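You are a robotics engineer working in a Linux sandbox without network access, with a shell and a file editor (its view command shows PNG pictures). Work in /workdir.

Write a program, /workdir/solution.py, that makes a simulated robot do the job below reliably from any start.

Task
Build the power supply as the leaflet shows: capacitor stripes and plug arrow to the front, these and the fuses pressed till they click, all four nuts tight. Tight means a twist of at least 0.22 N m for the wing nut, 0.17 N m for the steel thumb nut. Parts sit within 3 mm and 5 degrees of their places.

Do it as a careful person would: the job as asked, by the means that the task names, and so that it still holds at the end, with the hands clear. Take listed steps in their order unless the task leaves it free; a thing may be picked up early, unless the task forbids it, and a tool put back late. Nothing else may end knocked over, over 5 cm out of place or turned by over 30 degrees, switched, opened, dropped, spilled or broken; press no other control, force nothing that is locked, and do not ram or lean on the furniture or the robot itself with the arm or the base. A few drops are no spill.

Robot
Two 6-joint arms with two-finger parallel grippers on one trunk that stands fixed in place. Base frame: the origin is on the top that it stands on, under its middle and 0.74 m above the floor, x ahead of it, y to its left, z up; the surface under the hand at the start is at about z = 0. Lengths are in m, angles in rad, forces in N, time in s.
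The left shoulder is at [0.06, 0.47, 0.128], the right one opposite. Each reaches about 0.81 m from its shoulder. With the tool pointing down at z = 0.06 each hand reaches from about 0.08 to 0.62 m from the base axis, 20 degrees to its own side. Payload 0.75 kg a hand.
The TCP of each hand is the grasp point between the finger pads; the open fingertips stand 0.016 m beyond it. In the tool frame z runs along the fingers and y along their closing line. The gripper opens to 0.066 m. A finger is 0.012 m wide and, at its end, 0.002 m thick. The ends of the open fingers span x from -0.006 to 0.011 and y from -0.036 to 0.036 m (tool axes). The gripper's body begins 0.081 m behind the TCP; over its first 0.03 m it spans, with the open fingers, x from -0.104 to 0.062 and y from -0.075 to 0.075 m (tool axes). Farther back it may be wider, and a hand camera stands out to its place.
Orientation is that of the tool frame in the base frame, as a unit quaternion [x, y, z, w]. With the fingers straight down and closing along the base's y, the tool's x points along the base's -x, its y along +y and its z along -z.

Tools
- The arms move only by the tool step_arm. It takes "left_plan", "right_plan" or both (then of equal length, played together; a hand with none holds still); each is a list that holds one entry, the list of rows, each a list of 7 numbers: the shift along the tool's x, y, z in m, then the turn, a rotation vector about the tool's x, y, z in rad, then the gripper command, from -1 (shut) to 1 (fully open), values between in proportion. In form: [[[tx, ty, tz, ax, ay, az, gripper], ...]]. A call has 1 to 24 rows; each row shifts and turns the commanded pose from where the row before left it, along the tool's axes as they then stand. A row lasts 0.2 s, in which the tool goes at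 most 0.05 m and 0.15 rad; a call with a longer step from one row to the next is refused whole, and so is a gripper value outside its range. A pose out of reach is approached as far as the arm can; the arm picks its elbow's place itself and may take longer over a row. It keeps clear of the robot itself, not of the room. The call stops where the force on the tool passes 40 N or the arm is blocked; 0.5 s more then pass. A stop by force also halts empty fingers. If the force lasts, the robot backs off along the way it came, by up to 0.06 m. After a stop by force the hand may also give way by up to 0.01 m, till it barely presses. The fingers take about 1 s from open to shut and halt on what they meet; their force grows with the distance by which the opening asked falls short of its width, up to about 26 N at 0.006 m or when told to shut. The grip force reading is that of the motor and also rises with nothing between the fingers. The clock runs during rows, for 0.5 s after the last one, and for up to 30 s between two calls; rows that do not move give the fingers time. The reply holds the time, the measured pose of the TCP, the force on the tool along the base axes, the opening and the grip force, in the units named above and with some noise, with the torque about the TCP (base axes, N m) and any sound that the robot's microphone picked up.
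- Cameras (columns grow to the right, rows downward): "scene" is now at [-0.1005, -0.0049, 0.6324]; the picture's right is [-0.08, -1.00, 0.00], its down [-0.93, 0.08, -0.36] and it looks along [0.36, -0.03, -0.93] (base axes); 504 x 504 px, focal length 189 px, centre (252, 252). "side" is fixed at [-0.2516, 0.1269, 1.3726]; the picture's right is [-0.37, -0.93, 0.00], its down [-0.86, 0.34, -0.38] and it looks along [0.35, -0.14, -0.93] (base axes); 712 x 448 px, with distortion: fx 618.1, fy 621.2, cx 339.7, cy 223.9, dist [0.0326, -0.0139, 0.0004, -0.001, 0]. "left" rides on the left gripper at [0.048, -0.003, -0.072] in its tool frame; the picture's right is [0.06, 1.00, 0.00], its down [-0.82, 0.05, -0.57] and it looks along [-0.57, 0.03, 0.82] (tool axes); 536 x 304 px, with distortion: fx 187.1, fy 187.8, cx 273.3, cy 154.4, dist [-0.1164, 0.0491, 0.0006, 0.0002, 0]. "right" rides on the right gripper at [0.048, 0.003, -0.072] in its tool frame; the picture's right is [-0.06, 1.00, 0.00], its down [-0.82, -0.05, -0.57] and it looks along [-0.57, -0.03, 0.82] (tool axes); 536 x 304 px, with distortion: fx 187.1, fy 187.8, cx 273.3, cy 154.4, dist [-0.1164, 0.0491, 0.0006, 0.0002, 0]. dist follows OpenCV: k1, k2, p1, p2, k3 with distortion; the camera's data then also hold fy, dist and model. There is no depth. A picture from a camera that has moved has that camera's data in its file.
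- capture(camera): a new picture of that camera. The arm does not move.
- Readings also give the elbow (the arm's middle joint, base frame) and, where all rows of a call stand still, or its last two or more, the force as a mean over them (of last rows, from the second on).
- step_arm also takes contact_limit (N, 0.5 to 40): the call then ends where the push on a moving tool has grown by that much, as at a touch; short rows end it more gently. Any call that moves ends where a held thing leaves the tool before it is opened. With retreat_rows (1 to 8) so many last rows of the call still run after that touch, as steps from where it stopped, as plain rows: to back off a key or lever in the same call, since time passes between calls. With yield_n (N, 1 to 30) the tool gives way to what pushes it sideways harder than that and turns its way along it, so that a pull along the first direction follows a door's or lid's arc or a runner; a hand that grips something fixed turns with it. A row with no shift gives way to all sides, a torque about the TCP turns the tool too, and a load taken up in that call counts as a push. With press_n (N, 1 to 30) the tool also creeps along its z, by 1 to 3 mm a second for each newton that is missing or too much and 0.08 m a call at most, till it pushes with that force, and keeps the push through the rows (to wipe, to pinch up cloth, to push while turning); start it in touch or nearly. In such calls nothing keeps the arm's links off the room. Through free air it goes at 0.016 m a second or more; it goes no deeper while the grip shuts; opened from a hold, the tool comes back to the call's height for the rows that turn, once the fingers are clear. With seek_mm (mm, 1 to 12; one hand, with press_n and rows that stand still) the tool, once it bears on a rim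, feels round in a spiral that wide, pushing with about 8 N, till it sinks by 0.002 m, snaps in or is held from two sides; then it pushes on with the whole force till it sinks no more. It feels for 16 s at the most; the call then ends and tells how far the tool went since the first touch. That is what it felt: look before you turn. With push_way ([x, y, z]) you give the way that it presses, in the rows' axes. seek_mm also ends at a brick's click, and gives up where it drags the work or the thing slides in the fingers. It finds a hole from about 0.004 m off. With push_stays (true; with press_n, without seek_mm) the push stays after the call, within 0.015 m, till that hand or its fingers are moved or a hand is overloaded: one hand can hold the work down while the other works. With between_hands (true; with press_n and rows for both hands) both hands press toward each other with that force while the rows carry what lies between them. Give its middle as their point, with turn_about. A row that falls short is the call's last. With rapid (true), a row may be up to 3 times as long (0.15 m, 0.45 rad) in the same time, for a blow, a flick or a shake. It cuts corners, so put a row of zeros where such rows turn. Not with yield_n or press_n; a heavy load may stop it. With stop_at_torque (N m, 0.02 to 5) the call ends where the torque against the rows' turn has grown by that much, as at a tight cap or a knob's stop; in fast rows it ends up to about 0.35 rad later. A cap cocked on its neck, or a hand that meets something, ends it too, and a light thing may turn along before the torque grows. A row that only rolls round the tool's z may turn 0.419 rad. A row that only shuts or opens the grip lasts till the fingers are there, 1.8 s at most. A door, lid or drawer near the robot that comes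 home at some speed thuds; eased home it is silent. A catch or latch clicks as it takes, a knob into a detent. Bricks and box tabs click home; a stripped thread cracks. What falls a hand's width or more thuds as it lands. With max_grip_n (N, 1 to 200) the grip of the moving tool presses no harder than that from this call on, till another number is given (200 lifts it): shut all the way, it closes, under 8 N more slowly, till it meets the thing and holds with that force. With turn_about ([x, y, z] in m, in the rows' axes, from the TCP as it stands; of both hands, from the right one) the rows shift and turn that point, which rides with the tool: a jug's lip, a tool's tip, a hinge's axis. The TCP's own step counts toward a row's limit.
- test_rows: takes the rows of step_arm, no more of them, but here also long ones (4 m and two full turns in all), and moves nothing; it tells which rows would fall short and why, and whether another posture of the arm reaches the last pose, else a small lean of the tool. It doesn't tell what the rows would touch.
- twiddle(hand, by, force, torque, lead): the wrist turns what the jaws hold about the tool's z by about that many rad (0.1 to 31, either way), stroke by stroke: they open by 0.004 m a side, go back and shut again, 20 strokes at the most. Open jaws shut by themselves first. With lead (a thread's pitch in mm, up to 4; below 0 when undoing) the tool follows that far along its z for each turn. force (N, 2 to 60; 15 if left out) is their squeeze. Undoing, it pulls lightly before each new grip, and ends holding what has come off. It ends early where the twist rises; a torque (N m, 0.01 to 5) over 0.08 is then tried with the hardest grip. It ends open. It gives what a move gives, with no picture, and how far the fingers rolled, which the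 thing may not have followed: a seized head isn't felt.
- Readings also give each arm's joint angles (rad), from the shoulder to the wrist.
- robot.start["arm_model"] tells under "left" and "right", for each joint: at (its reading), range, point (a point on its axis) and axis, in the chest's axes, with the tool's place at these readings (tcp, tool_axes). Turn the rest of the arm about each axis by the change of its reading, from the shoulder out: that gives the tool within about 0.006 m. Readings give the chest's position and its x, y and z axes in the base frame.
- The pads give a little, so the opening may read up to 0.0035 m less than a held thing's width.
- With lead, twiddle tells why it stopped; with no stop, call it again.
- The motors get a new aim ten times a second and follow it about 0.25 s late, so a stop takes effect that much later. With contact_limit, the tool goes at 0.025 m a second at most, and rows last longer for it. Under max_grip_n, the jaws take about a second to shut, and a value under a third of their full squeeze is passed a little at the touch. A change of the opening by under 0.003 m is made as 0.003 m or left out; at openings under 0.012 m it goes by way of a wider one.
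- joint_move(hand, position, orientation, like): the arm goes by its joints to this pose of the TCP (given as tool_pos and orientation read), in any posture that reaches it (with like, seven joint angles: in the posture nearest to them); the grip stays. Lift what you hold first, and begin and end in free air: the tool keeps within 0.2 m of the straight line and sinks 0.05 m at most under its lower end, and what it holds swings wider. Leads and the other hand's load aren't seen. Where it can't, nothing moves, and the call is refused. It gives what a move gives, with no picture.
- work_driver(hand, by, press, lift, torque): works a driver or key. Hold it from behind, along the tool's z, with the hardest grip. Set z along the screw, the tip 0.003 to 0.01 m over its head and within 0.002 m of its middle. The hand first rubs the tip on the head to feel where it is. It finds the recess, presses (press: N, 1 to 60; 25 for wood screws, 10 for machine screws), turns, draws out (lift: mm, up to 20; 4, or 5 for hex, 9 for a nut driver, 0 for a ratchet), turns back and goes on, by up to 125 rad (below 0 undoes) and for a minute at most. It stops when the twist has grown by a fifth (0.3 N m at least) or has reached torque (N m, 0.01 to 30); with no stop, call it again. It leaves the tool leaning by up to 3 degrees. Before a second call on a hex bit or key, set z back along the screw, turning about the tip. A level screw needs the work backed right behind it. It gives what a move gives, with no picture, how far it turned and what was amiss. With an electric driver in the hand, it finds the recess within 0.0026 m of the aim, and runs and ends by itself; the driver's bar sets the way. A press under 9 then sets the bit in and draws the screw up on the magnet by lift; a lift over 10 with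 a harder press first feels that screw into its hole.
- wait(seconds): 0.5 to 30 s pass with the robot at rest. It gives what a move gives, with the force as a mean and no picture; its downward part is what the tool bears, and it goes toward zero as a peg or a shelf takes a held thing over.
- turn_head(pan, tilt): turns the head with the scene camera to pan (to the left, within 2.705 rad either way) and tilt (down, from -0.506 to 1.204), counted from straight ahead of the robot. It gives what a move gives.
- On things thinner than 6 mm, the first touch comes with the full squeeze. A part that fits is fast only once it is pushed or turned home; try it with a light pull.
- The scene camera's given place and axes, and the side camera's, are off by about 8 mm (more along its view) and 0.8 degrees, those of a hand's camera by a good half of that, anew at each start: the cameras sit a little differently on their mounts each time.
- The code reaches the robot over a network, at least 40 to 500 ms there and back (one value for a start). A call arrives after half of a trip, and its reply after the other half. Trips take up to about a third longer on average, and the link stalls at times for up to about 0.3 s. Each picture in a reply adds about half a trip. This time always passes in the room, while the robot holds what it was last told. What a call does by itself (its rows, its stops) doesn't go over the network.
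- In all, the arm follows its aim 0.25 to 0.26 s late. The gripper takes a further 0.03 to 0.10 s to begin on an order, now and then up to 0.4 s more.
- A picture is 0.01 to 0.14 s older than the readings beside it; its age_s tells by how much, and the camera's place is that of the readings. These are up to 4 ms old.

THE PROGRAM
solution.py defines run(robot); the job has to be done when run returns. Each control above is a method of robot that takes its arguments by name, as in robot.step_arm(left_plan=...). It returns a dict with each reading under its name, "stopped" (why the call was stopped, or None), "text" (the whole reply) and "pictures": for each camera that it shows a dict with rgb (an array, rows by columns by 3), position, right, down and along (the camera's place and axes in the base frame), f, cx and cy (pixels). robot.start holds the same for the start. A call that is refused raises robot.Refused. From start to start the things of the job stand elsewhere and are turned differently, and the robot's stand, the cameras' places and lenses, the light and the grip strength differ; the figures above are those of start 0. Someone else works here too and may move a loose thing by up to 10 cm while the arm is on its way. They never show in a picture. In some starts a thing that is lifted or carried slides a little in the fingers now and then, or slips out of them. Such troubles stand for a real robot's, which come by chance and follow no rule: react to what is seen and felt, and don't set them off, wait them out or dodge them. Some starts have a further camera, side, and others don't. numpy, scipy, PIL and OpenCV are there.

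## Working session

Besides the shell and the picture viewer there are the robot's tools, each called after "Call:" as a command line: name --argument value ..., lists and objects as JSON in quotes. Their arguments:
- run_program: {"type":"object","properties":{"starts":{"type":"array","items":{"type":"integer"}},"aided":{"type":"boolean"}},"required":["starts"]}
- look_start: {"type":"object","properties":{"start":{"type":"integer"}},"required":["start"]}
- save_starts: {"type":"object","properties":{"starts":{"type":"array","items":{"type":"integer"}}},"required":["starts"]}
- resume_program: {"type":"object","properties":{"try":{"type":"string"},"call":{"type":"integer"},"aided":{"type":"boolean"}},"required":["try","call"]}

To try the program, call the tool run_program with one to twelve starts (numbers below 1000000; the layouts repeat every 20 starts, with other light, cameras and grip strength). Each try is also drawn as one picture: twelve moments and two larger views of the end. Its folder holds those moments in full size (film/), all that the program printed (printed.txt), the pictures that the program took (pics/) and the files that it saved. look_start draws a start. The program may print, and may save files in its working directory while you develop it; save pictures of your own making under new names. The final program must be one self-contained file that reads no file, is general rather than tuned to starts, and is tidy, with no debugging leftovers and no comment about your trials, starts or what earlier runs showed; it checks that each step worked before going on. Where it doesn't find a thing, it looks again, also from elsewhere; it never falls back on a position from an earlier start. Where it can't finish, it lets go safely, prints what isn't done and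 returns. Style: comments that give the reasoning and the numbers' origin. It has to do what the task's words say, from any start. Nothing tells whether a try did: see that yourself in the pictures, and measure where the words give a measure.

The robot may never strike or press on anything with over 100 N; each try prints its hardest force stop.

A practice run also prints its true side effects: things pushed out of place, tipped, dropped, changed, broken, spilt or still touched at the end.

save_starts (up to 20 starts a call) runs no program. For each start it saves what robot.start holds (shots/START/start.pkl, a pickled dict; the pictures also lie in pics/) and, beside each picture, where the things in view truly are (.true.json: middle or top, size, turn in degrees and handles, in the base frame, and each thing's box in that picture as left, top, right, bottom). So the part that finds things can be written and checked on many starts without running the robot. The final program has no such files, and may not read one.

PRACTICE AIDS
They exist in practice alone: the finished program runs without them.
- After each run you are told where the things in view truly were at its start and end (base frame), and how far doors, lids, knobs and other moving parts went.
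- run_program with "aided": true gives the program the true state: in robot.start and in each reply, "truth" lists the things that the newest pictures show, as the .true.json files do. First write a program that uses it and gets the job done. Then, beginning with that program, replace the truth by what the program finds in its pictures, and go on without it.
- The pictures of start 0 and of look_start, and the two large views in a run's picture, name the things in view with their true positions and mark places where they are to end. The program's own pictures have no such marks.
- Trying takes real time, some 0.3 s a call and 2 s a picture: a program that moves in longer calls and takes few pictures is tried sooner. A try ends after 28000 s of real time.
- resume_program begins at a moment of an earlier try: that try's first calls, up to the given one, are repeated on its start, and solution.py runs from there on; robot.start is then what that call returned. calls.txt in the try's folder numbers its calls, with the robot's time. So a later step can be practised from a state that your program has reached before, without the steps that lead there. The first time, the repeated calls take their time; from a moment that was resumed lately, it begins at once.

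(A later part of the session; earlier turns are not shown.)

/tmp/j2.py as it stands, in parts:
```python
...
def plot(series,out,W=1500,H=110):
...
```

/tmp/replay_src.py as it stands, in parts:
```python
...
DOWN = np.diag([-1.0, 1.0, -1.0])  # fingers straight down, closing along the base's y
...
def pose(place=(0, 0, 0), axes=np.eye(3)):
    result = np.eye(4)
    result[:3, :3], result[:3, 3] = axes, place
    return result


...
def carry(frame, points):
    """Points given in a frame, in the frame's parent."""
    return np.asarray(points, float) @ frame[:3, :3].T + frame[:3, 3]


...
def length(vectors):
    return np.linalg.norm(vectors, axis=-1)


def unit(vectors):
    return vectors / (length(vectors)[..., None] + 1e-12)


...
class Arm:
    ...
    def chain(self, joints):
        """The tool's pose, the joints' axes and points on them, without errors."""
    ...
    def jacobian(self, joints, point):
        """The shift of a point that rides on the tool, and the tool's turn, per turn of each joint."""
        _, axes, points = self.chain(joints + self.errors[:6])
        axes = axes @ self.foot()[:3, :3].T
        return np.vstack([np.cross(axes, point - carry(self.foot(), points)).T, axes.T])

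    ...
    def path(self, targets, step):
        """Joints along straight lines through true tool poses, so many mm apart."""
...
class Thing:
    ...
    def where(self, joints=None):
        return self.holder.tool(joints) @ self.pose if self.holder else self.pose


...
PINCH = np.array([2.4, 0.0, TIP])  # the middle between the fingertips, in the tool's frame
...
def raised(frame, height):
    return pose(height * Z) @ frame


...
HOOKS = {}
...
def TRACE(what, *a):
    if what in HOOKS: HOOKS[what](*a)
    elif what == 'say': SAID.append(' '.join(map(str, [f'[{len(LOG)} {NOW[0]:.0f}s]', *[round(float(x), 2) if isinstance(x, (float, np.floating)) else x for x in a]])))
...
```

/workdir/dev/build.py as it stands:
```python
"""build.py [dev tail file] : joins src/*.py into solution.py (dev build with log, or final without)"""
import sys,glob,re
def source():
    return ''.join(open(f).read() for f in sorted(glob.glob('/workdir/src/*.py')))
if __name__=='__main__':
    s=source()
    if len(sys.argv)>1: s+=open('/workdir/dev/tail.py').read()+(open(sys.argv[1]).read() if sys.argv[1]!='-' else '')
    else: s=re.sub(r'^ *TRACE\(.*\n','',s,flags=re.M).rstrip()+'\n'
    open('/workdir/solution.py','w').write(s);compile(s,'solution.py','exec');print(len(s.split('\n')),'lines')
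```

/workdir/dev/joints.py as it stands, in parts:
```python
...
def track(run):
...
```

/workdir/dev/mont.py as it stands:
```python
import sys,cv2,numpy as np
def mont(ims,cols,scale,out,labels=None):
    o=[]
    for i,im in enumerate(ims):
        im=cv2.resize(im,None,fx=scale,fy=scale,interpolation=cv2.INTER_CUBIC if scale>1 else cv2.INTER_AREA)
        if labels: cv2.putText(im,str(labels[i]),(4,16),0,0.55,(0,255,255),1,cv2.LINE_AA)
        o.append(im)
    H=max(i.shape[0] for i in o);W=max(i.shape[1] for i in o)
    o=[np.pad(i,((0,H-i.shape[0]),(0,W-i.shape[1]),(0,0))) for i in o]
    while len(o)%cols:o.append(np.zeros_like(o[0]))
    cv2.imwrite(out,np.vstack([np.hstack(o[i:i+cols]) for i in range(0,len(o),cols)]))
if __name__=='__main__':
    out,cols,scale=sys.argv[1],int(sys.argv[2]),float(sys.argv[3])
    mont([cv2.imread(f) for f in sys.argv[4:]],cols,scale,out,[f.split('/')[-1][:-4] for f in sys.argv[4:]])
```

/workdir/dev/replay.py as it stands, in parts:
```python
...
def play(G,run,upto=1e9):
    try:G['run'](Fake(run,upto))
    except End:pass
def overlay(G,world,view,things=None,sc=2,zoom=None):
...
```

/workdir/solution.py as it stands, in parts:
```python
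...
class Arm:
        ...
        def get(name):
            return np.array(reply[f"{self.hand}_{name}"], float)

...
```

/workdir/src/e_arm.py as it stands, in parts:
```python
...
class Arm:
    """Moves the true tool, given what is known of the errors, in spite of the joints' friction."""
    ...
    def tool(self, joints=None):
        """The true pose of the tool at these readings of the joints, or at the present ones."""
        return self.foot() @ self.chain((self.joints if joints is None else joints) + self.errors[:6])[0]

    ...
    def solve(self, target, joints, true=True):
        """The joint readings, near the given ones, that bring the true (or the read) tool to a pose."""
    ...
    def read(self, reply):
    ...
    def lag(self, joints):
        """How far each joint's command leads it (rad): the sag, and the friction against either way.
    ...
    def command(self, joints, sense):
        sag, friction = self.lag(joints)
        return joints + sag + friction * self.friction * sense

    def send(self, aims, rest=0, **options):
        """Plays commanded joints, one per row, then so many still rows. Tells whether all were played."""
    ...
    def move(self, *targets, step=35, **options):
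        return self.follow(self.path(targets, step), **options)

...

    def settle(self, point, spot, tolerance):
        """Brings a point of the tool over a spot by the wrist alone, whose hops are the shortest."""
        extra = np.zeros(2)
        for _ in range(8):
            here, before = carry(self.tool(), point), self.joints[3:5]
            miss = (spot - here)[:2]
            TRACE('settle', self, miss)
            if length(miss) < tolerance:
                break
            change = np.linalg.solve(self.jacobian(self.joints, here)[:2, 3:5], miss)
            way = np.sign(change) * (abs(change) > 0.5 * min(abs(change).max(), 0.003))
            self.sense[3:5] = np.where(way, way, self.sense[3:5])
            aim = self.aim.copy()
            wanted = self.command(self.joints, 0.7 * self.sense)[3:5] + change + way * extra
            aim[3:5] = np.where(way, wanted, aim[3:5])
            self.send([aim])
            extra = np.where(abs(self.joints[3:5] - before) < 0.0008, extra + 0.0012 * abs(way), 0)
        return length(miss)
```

View /tmp/o.png

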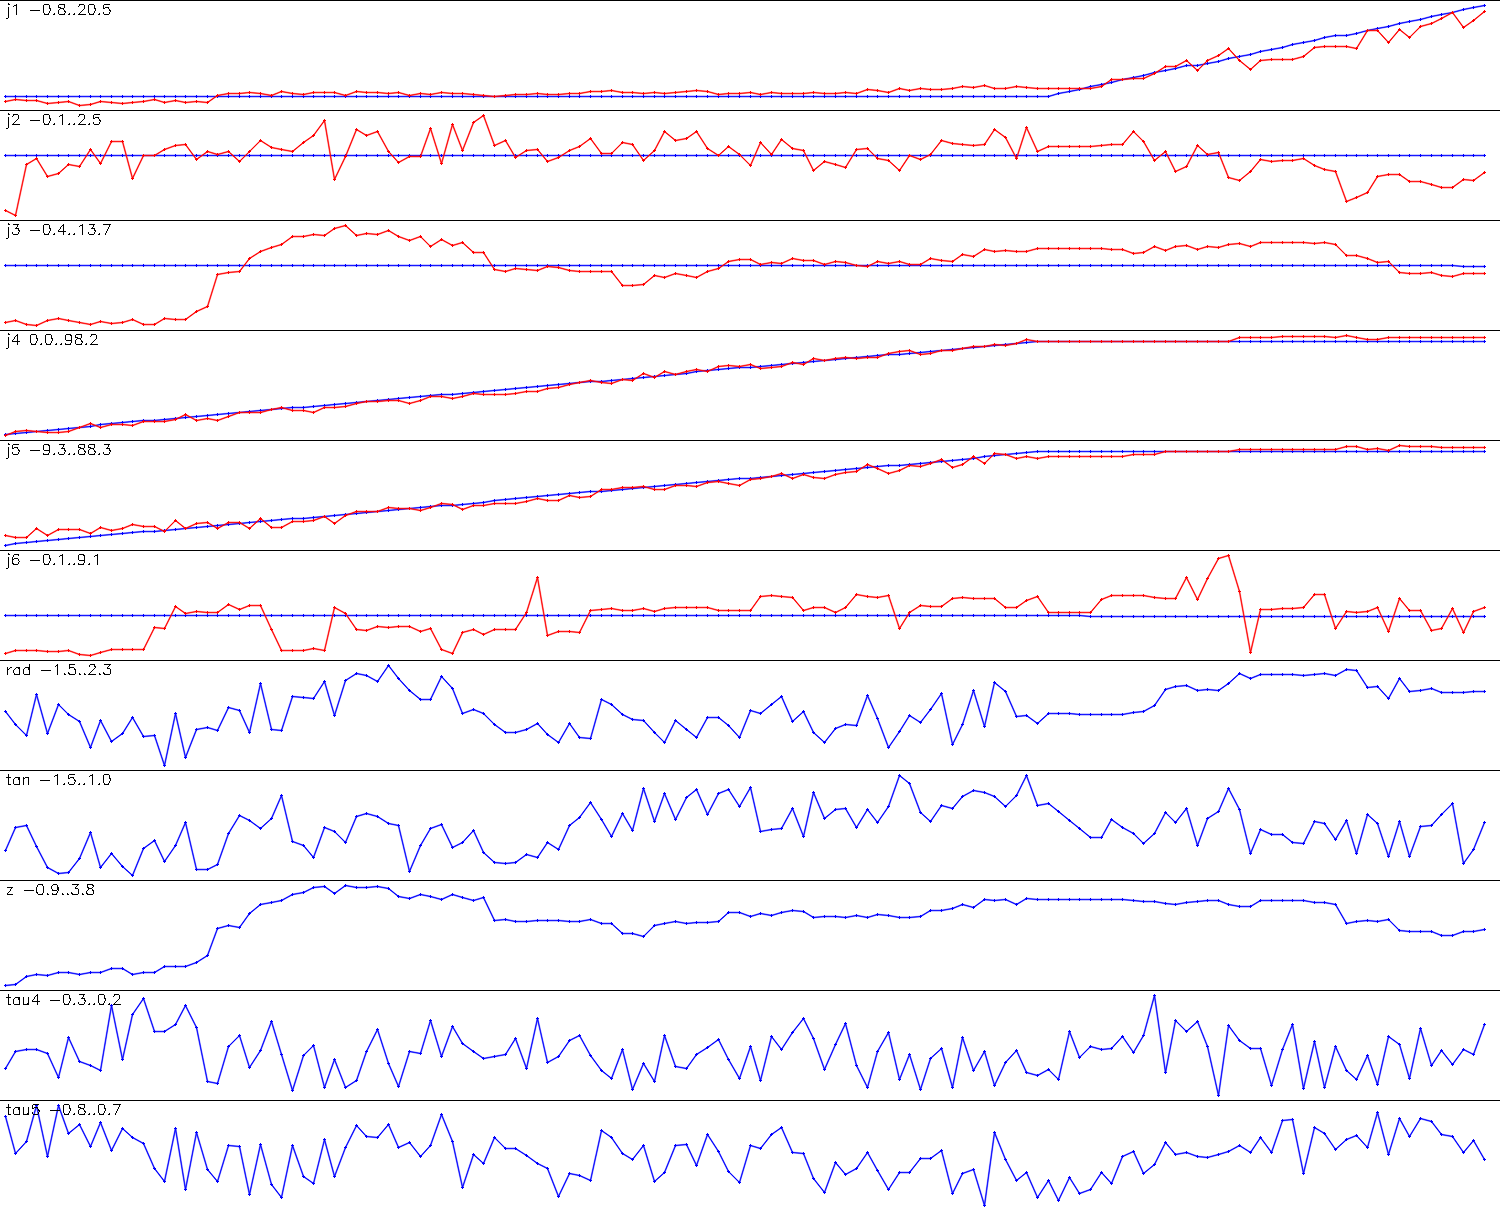

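```bash
cd /workdir && export OMP_NUM_THREADS=1 OPENBLAS_NUM_THREADS=1 && sed -n '3,11p' /tmp/j2.py >> dev/joints.py && echo "    cv2.imwrite(out,im)" >> dev/joints.py && cat > /tmp/j3.py <<'E'
import sys;sys.path.insert(0,'/workdir/dev')
from joints import *
es=track(sys.argv[1])[1:]
a=es[0]['arm']
C=np.array([e['aims'][-1] for e in es]);Q=np.array([e['q1'] for e in es])
tau=np.array([a.jacobian(e['q1'],a.chain(e['q1'])[0][:3,3]).T@np.r_[e['F']/1000,e['T']] for e in es])
S=[]
for j in range(5):S+=[(f'j{j+1}',(C[:,j]-Q[0,j])*1e3-np.mean(C[:,j]-Q[:,j])*1e3,(Q[:,j]-Q[0,j])*1e3),(f'-tau{j+1}',-tau[:,j])]
plot(S,'/tmp/o.png',H=100)
E
python3 /tmp/j3.py 009_start0
```

```text
(no output)
```

View /tmp/o.png

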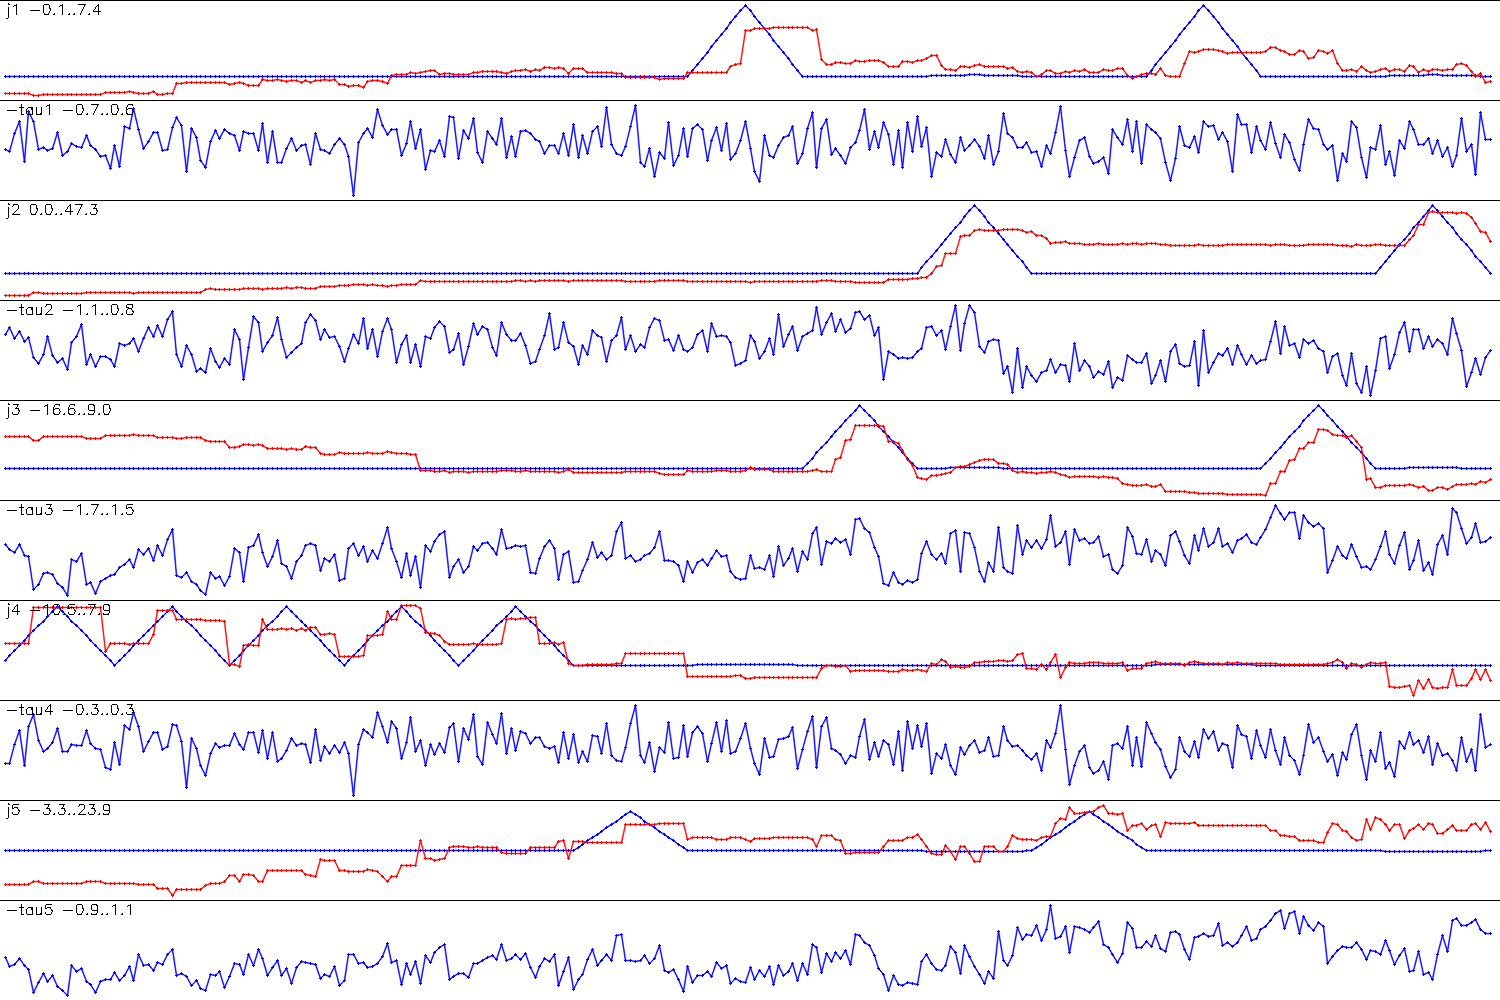

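```bash
cd /workdir && python3 - <<'E'
s=open('src/e_arm.py').read()
s=s[:s.index("    def settle(")]+'''    def relax(self):
        """Puts every command in the middle of its joint's friction, where the joint won't creep."""
        self.sense = np.zeros(6)
        self.send([self.command(self.joints, self.sense)])

    def dip_end(self, point, height):
        """The shoulder's turn that brings a point of the tool to a height, and where the point then is."""
        here = carry(self.tool(), point)
        way = self.jacobian(self.joints, here)[:3, 1]
        angle = (height - here[2]) / way[2]
        return angle, here + angle * way

    def dip(self, point, height):
        """A short way down or up by the shoulder alone: the other joints stick, so the tool can't wander."""
        angle = self.dip_end(point, height)[0]
        self.sense[1] = np.sign(angle)
        aims = np.tile(self.aim, (3, 1))
        aims[:, 1] = self.command(self.joints, self.sense)[1] + angle * np.array([0, 0.5, 1])
        return self.send(aims)

    def settle(self, point, spot, tolerance):
        """Aims a point of the tool so that a dip takes it to a spot. Tells how far it will miss.

        The wrist stops within about 0.5 mm of its aim, by chance. So whichever of its two joints is
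        off backs away and comes again, till both are close.
        """
        self.relax()
        for attempt in range(12):
            miss = (spot - self.dip_end(point, spot[2])[1])[:2]
            TRACE('settle', self, miss)
            if length(miss) < tolerance * (1 + attempt / 12):
                break
            slope = self.jacobian(self.joints, spot)[:2, 3:5]
            change = np.linalg.solve(slope, miss)
            off = np.r_[0, 0, 0, abs(change) * length(slope.T) > 0.7 * tolerance, 0] > 0
            change = np.r_[0, 0, 0, change, 0]
            aim = self.aim + off * np.where(self.sense, 0.6 * change, change + 0.6 * self.lag(self.joints)[1])
            self.sense[off] = 1
            self.send([aim - 0.015 * off, aim])
        return length(miss)
'''
open('src/e_arm.py','w').write(s)
E
cat > /tmp/x3.py <<'E'
def experiment(robot):
    a=Arm(robot,'left');n=[0]
    HOOKS['settle']=lambda a,m:n.__setitem__(0,n[0]+1)
    np.set_printoptions(precision=1,floatmode='fixed',linewidth=250)
    rng=np.random.default_rng(1)
    for mode in ('dip','move','plain'):
        out=[]
        for i in range(14):
            T=pose((270+rng.uniform(-40,40),57+rng.uniform(-10,10),95),DOWN);spot=carry(T,PINCH)
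            r=unit((spot-a.points[0])*[1,1,0]);B=np.array([r,np.cross(Z,r),Z])
            a.move(raised(T,20));a.move(raised(T,4),step=4);n[0]=0
            if mode!='plain':m=a.settle(PINCH,spot+Z*(0 if mode=='dip' else 4),0.3)
            h=(carry(a.tool(),PINCH)-spot)[2]
            if mode=='dip':a.dip(PINCH,spot[2])
            else:a.move(T,step=2.1)
            out.append([*B@(carry(a.tool(),PINCH)-spot),h,m,n[0]])
        for name,v in zip('rad tan z hover miss n'.split(),np.array(out).T):TRACE('say',mode,name,v,'rms',np.sqrt(np.mean(v*v)))
E
python3 dev/build.py /tmp/x3.py
```

```text
1221 lines
```

Call:
run_program --starts '[2]' --aided true

```text
start 2: the program ran to its end; ended at 325 s after 301 calls; force stops 0; side effects: none; picture: runs/011_start2/film.png
truly, at the start (base frame, m): red rubber pad middle [0.327, 0.235, 0.016], turned -90.0 degrees; ring transformer middle [0.203, 0.24, 0.019], turned -90.0 degrees; clamp disc middle [0.32, 0.323, 0.016], turned -90.0 degrees; red rubber pad middle [0.327, 0.153, 0.016], turned -90.0 degrees; ring transformer middle [0.203, 0.153, 0.019], turned -90.0 degrees; clamp disc middle [0.21, 0.323, 0.016], turned -90.0 degrees; white spacer middle [0.28, -0.175, 0.012], turned -90.0 degrees; white spacer middle [0.235, -0.175, 0.012], turned -90.0 degrees; white spacer middle [0.28, -0.223, 0.012], turned -90.0 degrees; white spacer middle [0.235, -0.223, 0.012], turned -90.0 degrees; regulator board middle [0.307, -0.33, 0.031], turned -90.0 degrees; wing nut middle [0.268, 0.277, 0.014], turned -78.0 degrees; wing nut middle [0.268, 0.195, 0.014], turned -103.0 degrees; steel thumb nut middle [0.185, -0.173, 0.012], turned -90.0 degrees; steel thumb nut middle [0.185, -0.227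, 0.012], turned -90.0 degrees; blue capacitor middle [0.337, -0.173, 0.025], turned -55.0 degrees
truly, at the end (base frame, m): red rubber pad middle [0.327, 0.235, 0.016], turned -90.0 degrees; ring transformer middle [0.203, 0.24, 0.019], turned -90.0 degrees; clamp disc middle [0.32, 0.323, 0.016], turned -90.0 degrees; red rubber pad middle [0.327, 0.153, 0.016], turned -90.0 degrees; ring transformer middle [0.203, 0.153, 0.019], turned -90.0 degrees; clamp disc middle [0.21, 0.323, 0.016], turned -90.0 degrees; white spacer middle [0.28, -0.175, 0.012], turned -90.0 degrees; white spacer middle [0.235, -0.175, 0.012], turned -90.0 degrees; white spacer middle [0.28, -0.223, 0.012], turned -90.0 degrees; white spacer middle [0.235, -0.223, 0.012], turned -90.0 degrees; regulator board middle [0.307, -0.33, 0.031], turned -90.0 degrees; wing nut middle [0.268, 0.277, 0.014], turned -78.0 degrees; wing nut middle [0.268, 0.195, 0.014], turned -103.0 degrees; steel thumb nut middle [0.185, -0.173, 0.012], turned -90.0 degrees; steel thumb nut middle [0.185, -0.227, 0.012], turned -90.0 degrees; blue capacitor middle [0.337, -0.173, 0.025], turned -55.0 degrees
end 301 324.6 2
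```

```bash
cd /workdir && cat runs/011_start2/said.txt | tr -s ' '
```

```text
[132 139s] dip rad [-0.1 -0.1 -0.0 1.3 -0.1 1.1 0.2 -0.5 -0.5 -1.0 -0.1 -0.8 0.0 -1.1] rms 0.69
[132 139s] dip tan [-0.6 -0.5 -0.6 0.2 -0.7 -0.1 -1.1 -0.5 -0.7 -0.9 -0.7 -0.7 -1.6 -1.1] rms 0.81
[132 139s] dip z [-1.2 -1.1 0.5 2.0 -1.0 1.7 -0.6 -2.6 0.9 0.7 -0.6 -1.3 0.3 0.9] rms 1.26
[132 139s] dip hover [1.8 3.0 2.7 3.3 3.7 3.2 3.6 4.3 2.6 2.6 2.9 3.2 1.8 2.6] rms 3.02
[132 139s] dip miss [0.1 0.2 0.2 0.3 0.3 0.2 0.2 1.1 0.2 0.2 0.3 0.3 0.3 1.5] rms 0.56
[132 139s] dip n [ 3.0 6.0 6.0 2.0 3.0 2.0 4.0 12.0 6.0 11.0 11.0 6.0 4.0 12.0] rms 7.23
[259 270s] move rad [ 0.2 0.8 0.1 -0.3 0.2 0.5 -0.1 0.5 0.2 -0.7 -0.5 -0.1 0.9 -0.2] rms 0.46
[259 270s] move tan [ 0.5 -0.4 -1.3 -0.0 0.9 -0.1 -0.6 0.0 -0.5 -0.4 0.0 -0.6 -1.3 -0.8] rms 0.68
[259 270s] move z [-0.7 1.5 -0.0 -2.0 -1.5 0.2 -2.7 -0.8 -0.5 0.1 -0.2 -0.9 -1.0 -0.9] rms 1.19
[259 270s] move hover [2.0 6.0 5.1 2.8 3.5 3.0 3.8 3.4 4.0 3.6 1.5 4.0 3.5 2.7] rms 3.65
[259 270s] move miss [0.3 0.3 0.3 0.2 0.5 0.3 0.2 0.2 0.4 0.2 0.4 0.3 0.3 0.4] rms 0.33
[259 270s] move n [ 9.0 6.0 10.0 3.0 11.0 2.0 6.0 6.0 7.0 3.0 5.0 5.0 6.0 6.0] rms 6.56
[301 325s] plain rad [ 0.2 0.1 0.1 -1.1 0.1 -0.0 -0.7 1.0 0.0 -0.4 -0.2 -1.0 -0.3 -0.2] rms 0.53
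[301 325s] plain tan [-0.9 -0.7 -0.4 -0.3 0.2 -0.0 -0.7 0.1 0.1 -0.2 -0.4 -0.3 -0.6 -0.2] rms 0.46
[301 325s] plain z [ 0.4 -0.6 0.8 -1.1 -0.1 0.8 0.0 0.5 -0.4 0.1 -0.1 -1.3 0.2 -0.9] rms 0.66
[301 325s] plain hover [3.9 4.8 3.0 2.2 4.2 4.9 3.7 3.6 4.3 4.4 4.0 3.9 3.8 3.4] rms 3.92
[301 325s] plain miss [0.4 0.4 0.4 0.4 0.4 0.4 0.4 0.4 0.4 0.4 0.4 0.4 0.4 0.4] rms 0.39
[301 325s] plain n [0.0 0.0 0.0 0.0 0.0 0.0 0.0 0.0 0.0 0.0 0.0 0.0 0.0 0.0] rms 0.0
```

```bash
cd /workdir && export OMP_NUM_THREADS=1 OPENBLAS_NUM_THREADS=1
cat >> dev/replay.py <<'E'
def load_run(run):
    G={'__name__':'solution'};f=f'/workdir/runs/{run}/solution.py';exec(compile(open(f).read(),f,'exec'),G);return G
def truth(G):
    for n,k,o in G['LOG'][::-1]:
        if o.get('truth'):return o['truth']
E
cat > /tmp/r2.py <<'E'
import sys;sys.path.insert(0,'/workdir/dev')
from replay import *
G=load_run(sys.argv[1]);want=[int(x) for x in sys.argv[2:]];ims=[]
def look(b,v,out):
    n=len(G['LOG'])
    if n in want:
        o=overlay(G,b.world,v,sc=3)[130:730,500:1100].copy();cv2.putText(o,str(n),(5,25),0,1,(0,255,255),2);ims.append(o)
        if len(ims)==1:print(truth(G)[0])
G['HOOKS']['look']=look
play(G,sys.argv[1],max(want))
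while len(ims)%3:ims.append(ims[0]*0)
cv2.imwrite('/tmp/o.png',np.vstack([np.hstack(ims[i:i+3]) for i in range(0,len(ims),3)]))
E
python3 /tmp/r2.py 008_start0 172 175 177 185 225 232
```

```text
{'name': 'red rubber pad', 'centre': [0.229, 0.058, 0.016], 'size': [0.052, 0.049, 0.003], 'yaw': -90.0, 'tilt': 0, 'foot_top_z': [0.014, 0.017]}
replay ends at 232 step_arm
```

View /tmp/o.png

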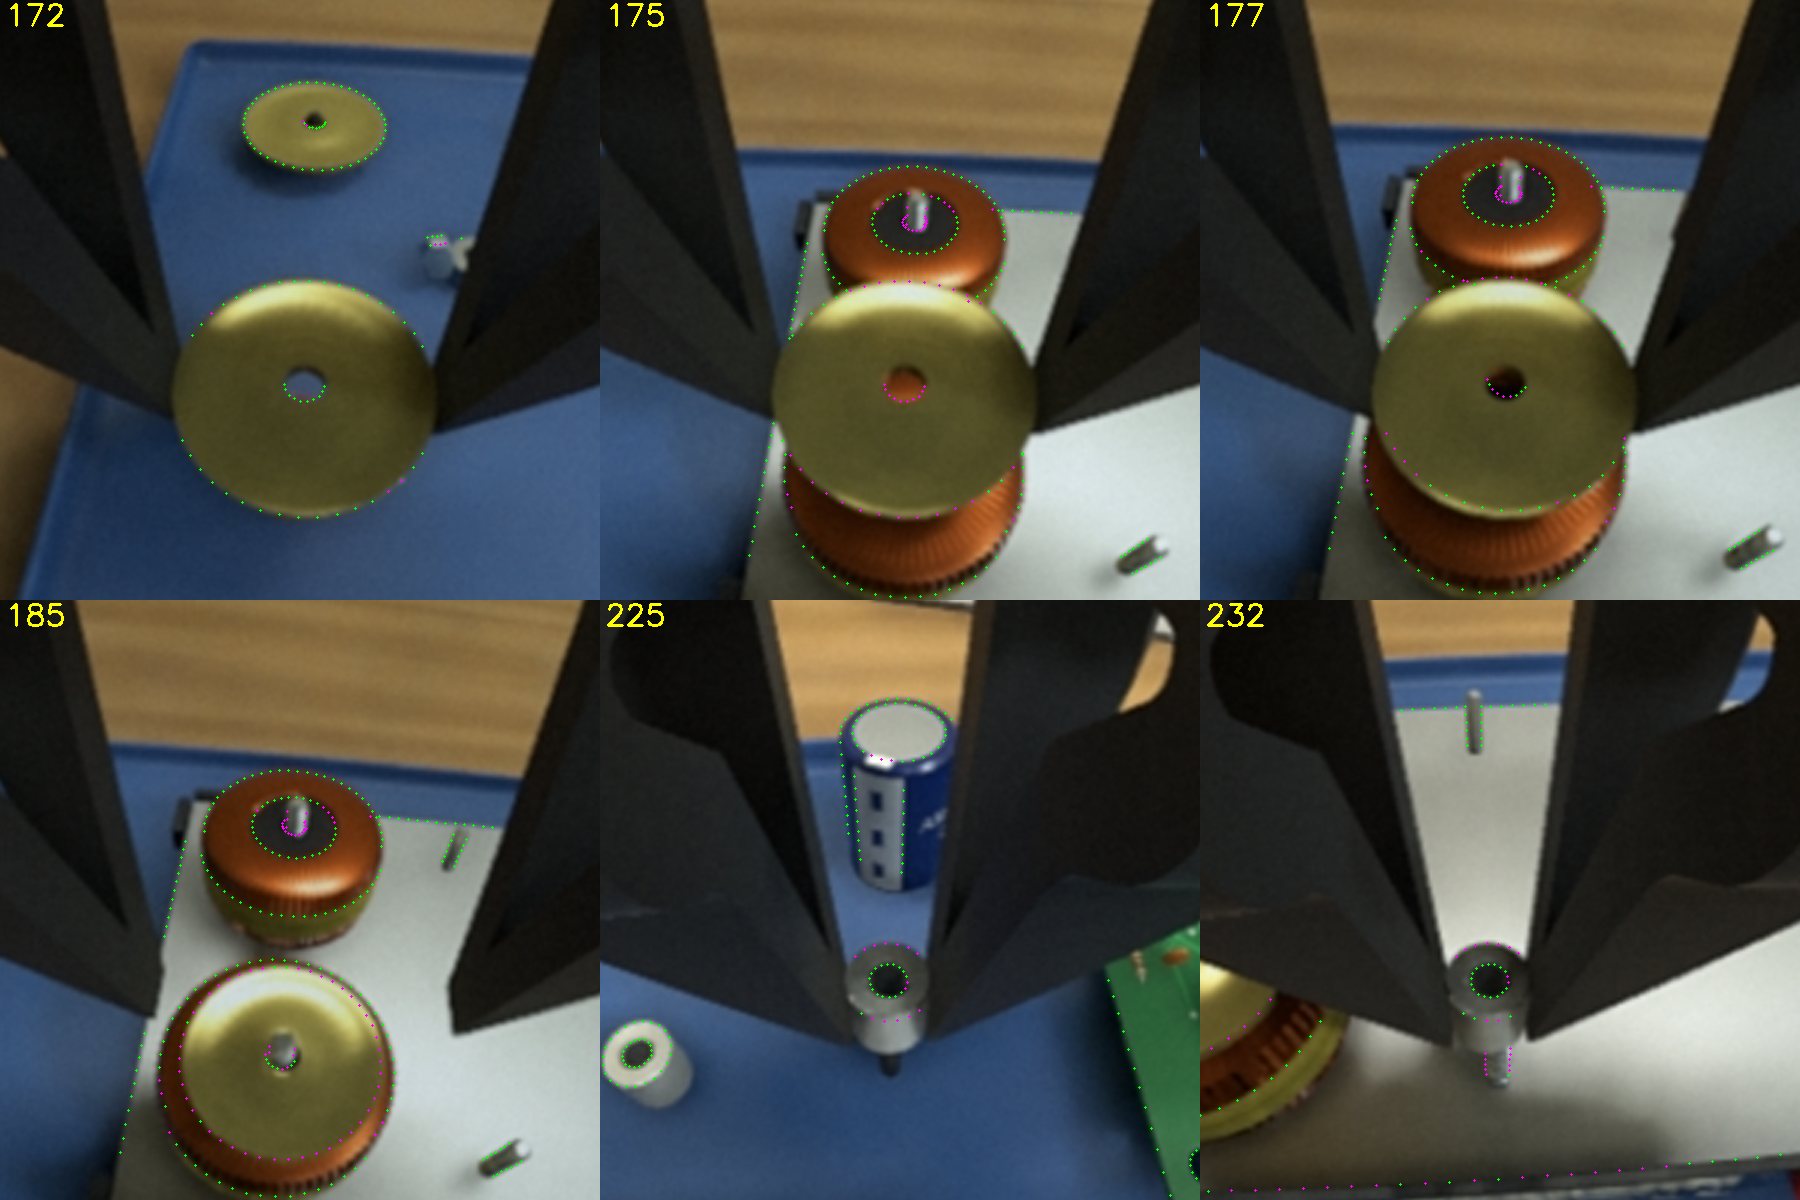

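```bash
cd /workdir && export OMP_NUM_THREADS=1 OPENBLAS_NUM_THREADS=1 && cat > /tmp/j4.py <<'E'
import sys;sys.path.insert(0,'/workdir/dev')
from joints import *
np.set_printoptions(precision=1,suppress=True,linewidth=200)
sets=[(f'008_start{s}',h) for s in range(4) for h in('left','right')]
A=[];b=[];jj=[];N=6*len(sets)
for k,(run,h) in enumerate(sets):
    for e in track(run):
        if e['h']!=h or abs(e['F'][:2]).max()>2 or e['F'][2]>3.5:continue
        if h=='left' and 100<e['i']<165:continue
        a=e['arm'];Ji=np.linalg.inv(a.jacobian(e['q1'],np.array([350,0,220.])));_,ax,p=a.chain(e['q1'])
        lever=(p[2]+p[4]-2*p[1])@np.cross(ax[1],[0,0,1])/1000
        d=e['q1']-e['q0'];last=e['aims'][-1]-e['aims'][max(0,len(e['aims'])-3)]
        for j in range(6):
            if abs(d[j])>0.012 and abs(last[j])>0.006:s=np.sign(last[j])
            elif j in(0,3) and abs(d[j])<.003 and len(e['aims'])>5:s=0
            else:continue
            r=np.zeros(N+24);r[6*k:6*k+6]=-Ji[j]*[1e3,1e3,1e3,1,1,1];r[N+4*j:N+4*j+4]=1,lever,s,s*lever;A.append(r);b.append((e['aims'][-1]-e['q1'])[j]*1e3);jj.append(j)
A=np.array(A);b=np.array(b);jj=np.array(jj)
pr=np.r_[np.tile([5,5,5,10,10,10],len(sets)),[1,.01,9,.01],[30,30,30,30],[9,9,9,9],[1,.01,9,.01],[9,.01,9,.01],[1,.01,9,.01]]
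w=np.ones(len(b))
for it in range(5):
    x=np.linalg.solve((A.T*w)@A/4+np.diag(pr**-2.),(A.T*w)@b/4);w=1/(1+((A@x-b)/5)**2)
print(x[:N].reshape(-1,6));print(x[N:].reshape(6,4));print([(int((jj==j).sum()),round(1.48*np.median(abs(A@x-b)[jj==j]),1)) for j in range(6)])
E
python3 /tmp/j4.py
```

```text
[[ -0.2   0.5   5.   -6.7 -10.4   0.1]
 [ -0.7   0.5   7.2  11.8 -10.4   1.2]
 [  0.4  -0.1   6.8  -8.5  -6.7   3.1]
 [ -1.1  -0.6   4.4   6.5  -7.    1.5]
 [  0.1   0.1   6.7 -11.2  -7.4   2. ]
 [  0.5   0.3  -0.9   0.3  -6.   -0.9]
 [ -0.9   0.8   7.7 -10.5  -9.7  -0.7]
 [ -0.7  -0.    5.6   6.9 -10.8   2.7]]
[[ -0.   -0.    2.8  -0. ]
 [  3.3 -28.6   5.2  13.7]
 [ -6.    3.3   8.2  -3.3]
 [ -0.4   0.    1.3  -0. ]
 [ -0.2  -0.    3.9  -0. ]
 [ -0.2   0.    2.6  -0. ]]
[(67, np.float64(1.3)), (113, np.float64(1.9)), (121, np.float64(2.6)), (61, np.float64(1.9)), (143, np.float64(3.4)), (22, np.float64(2.0))]
```

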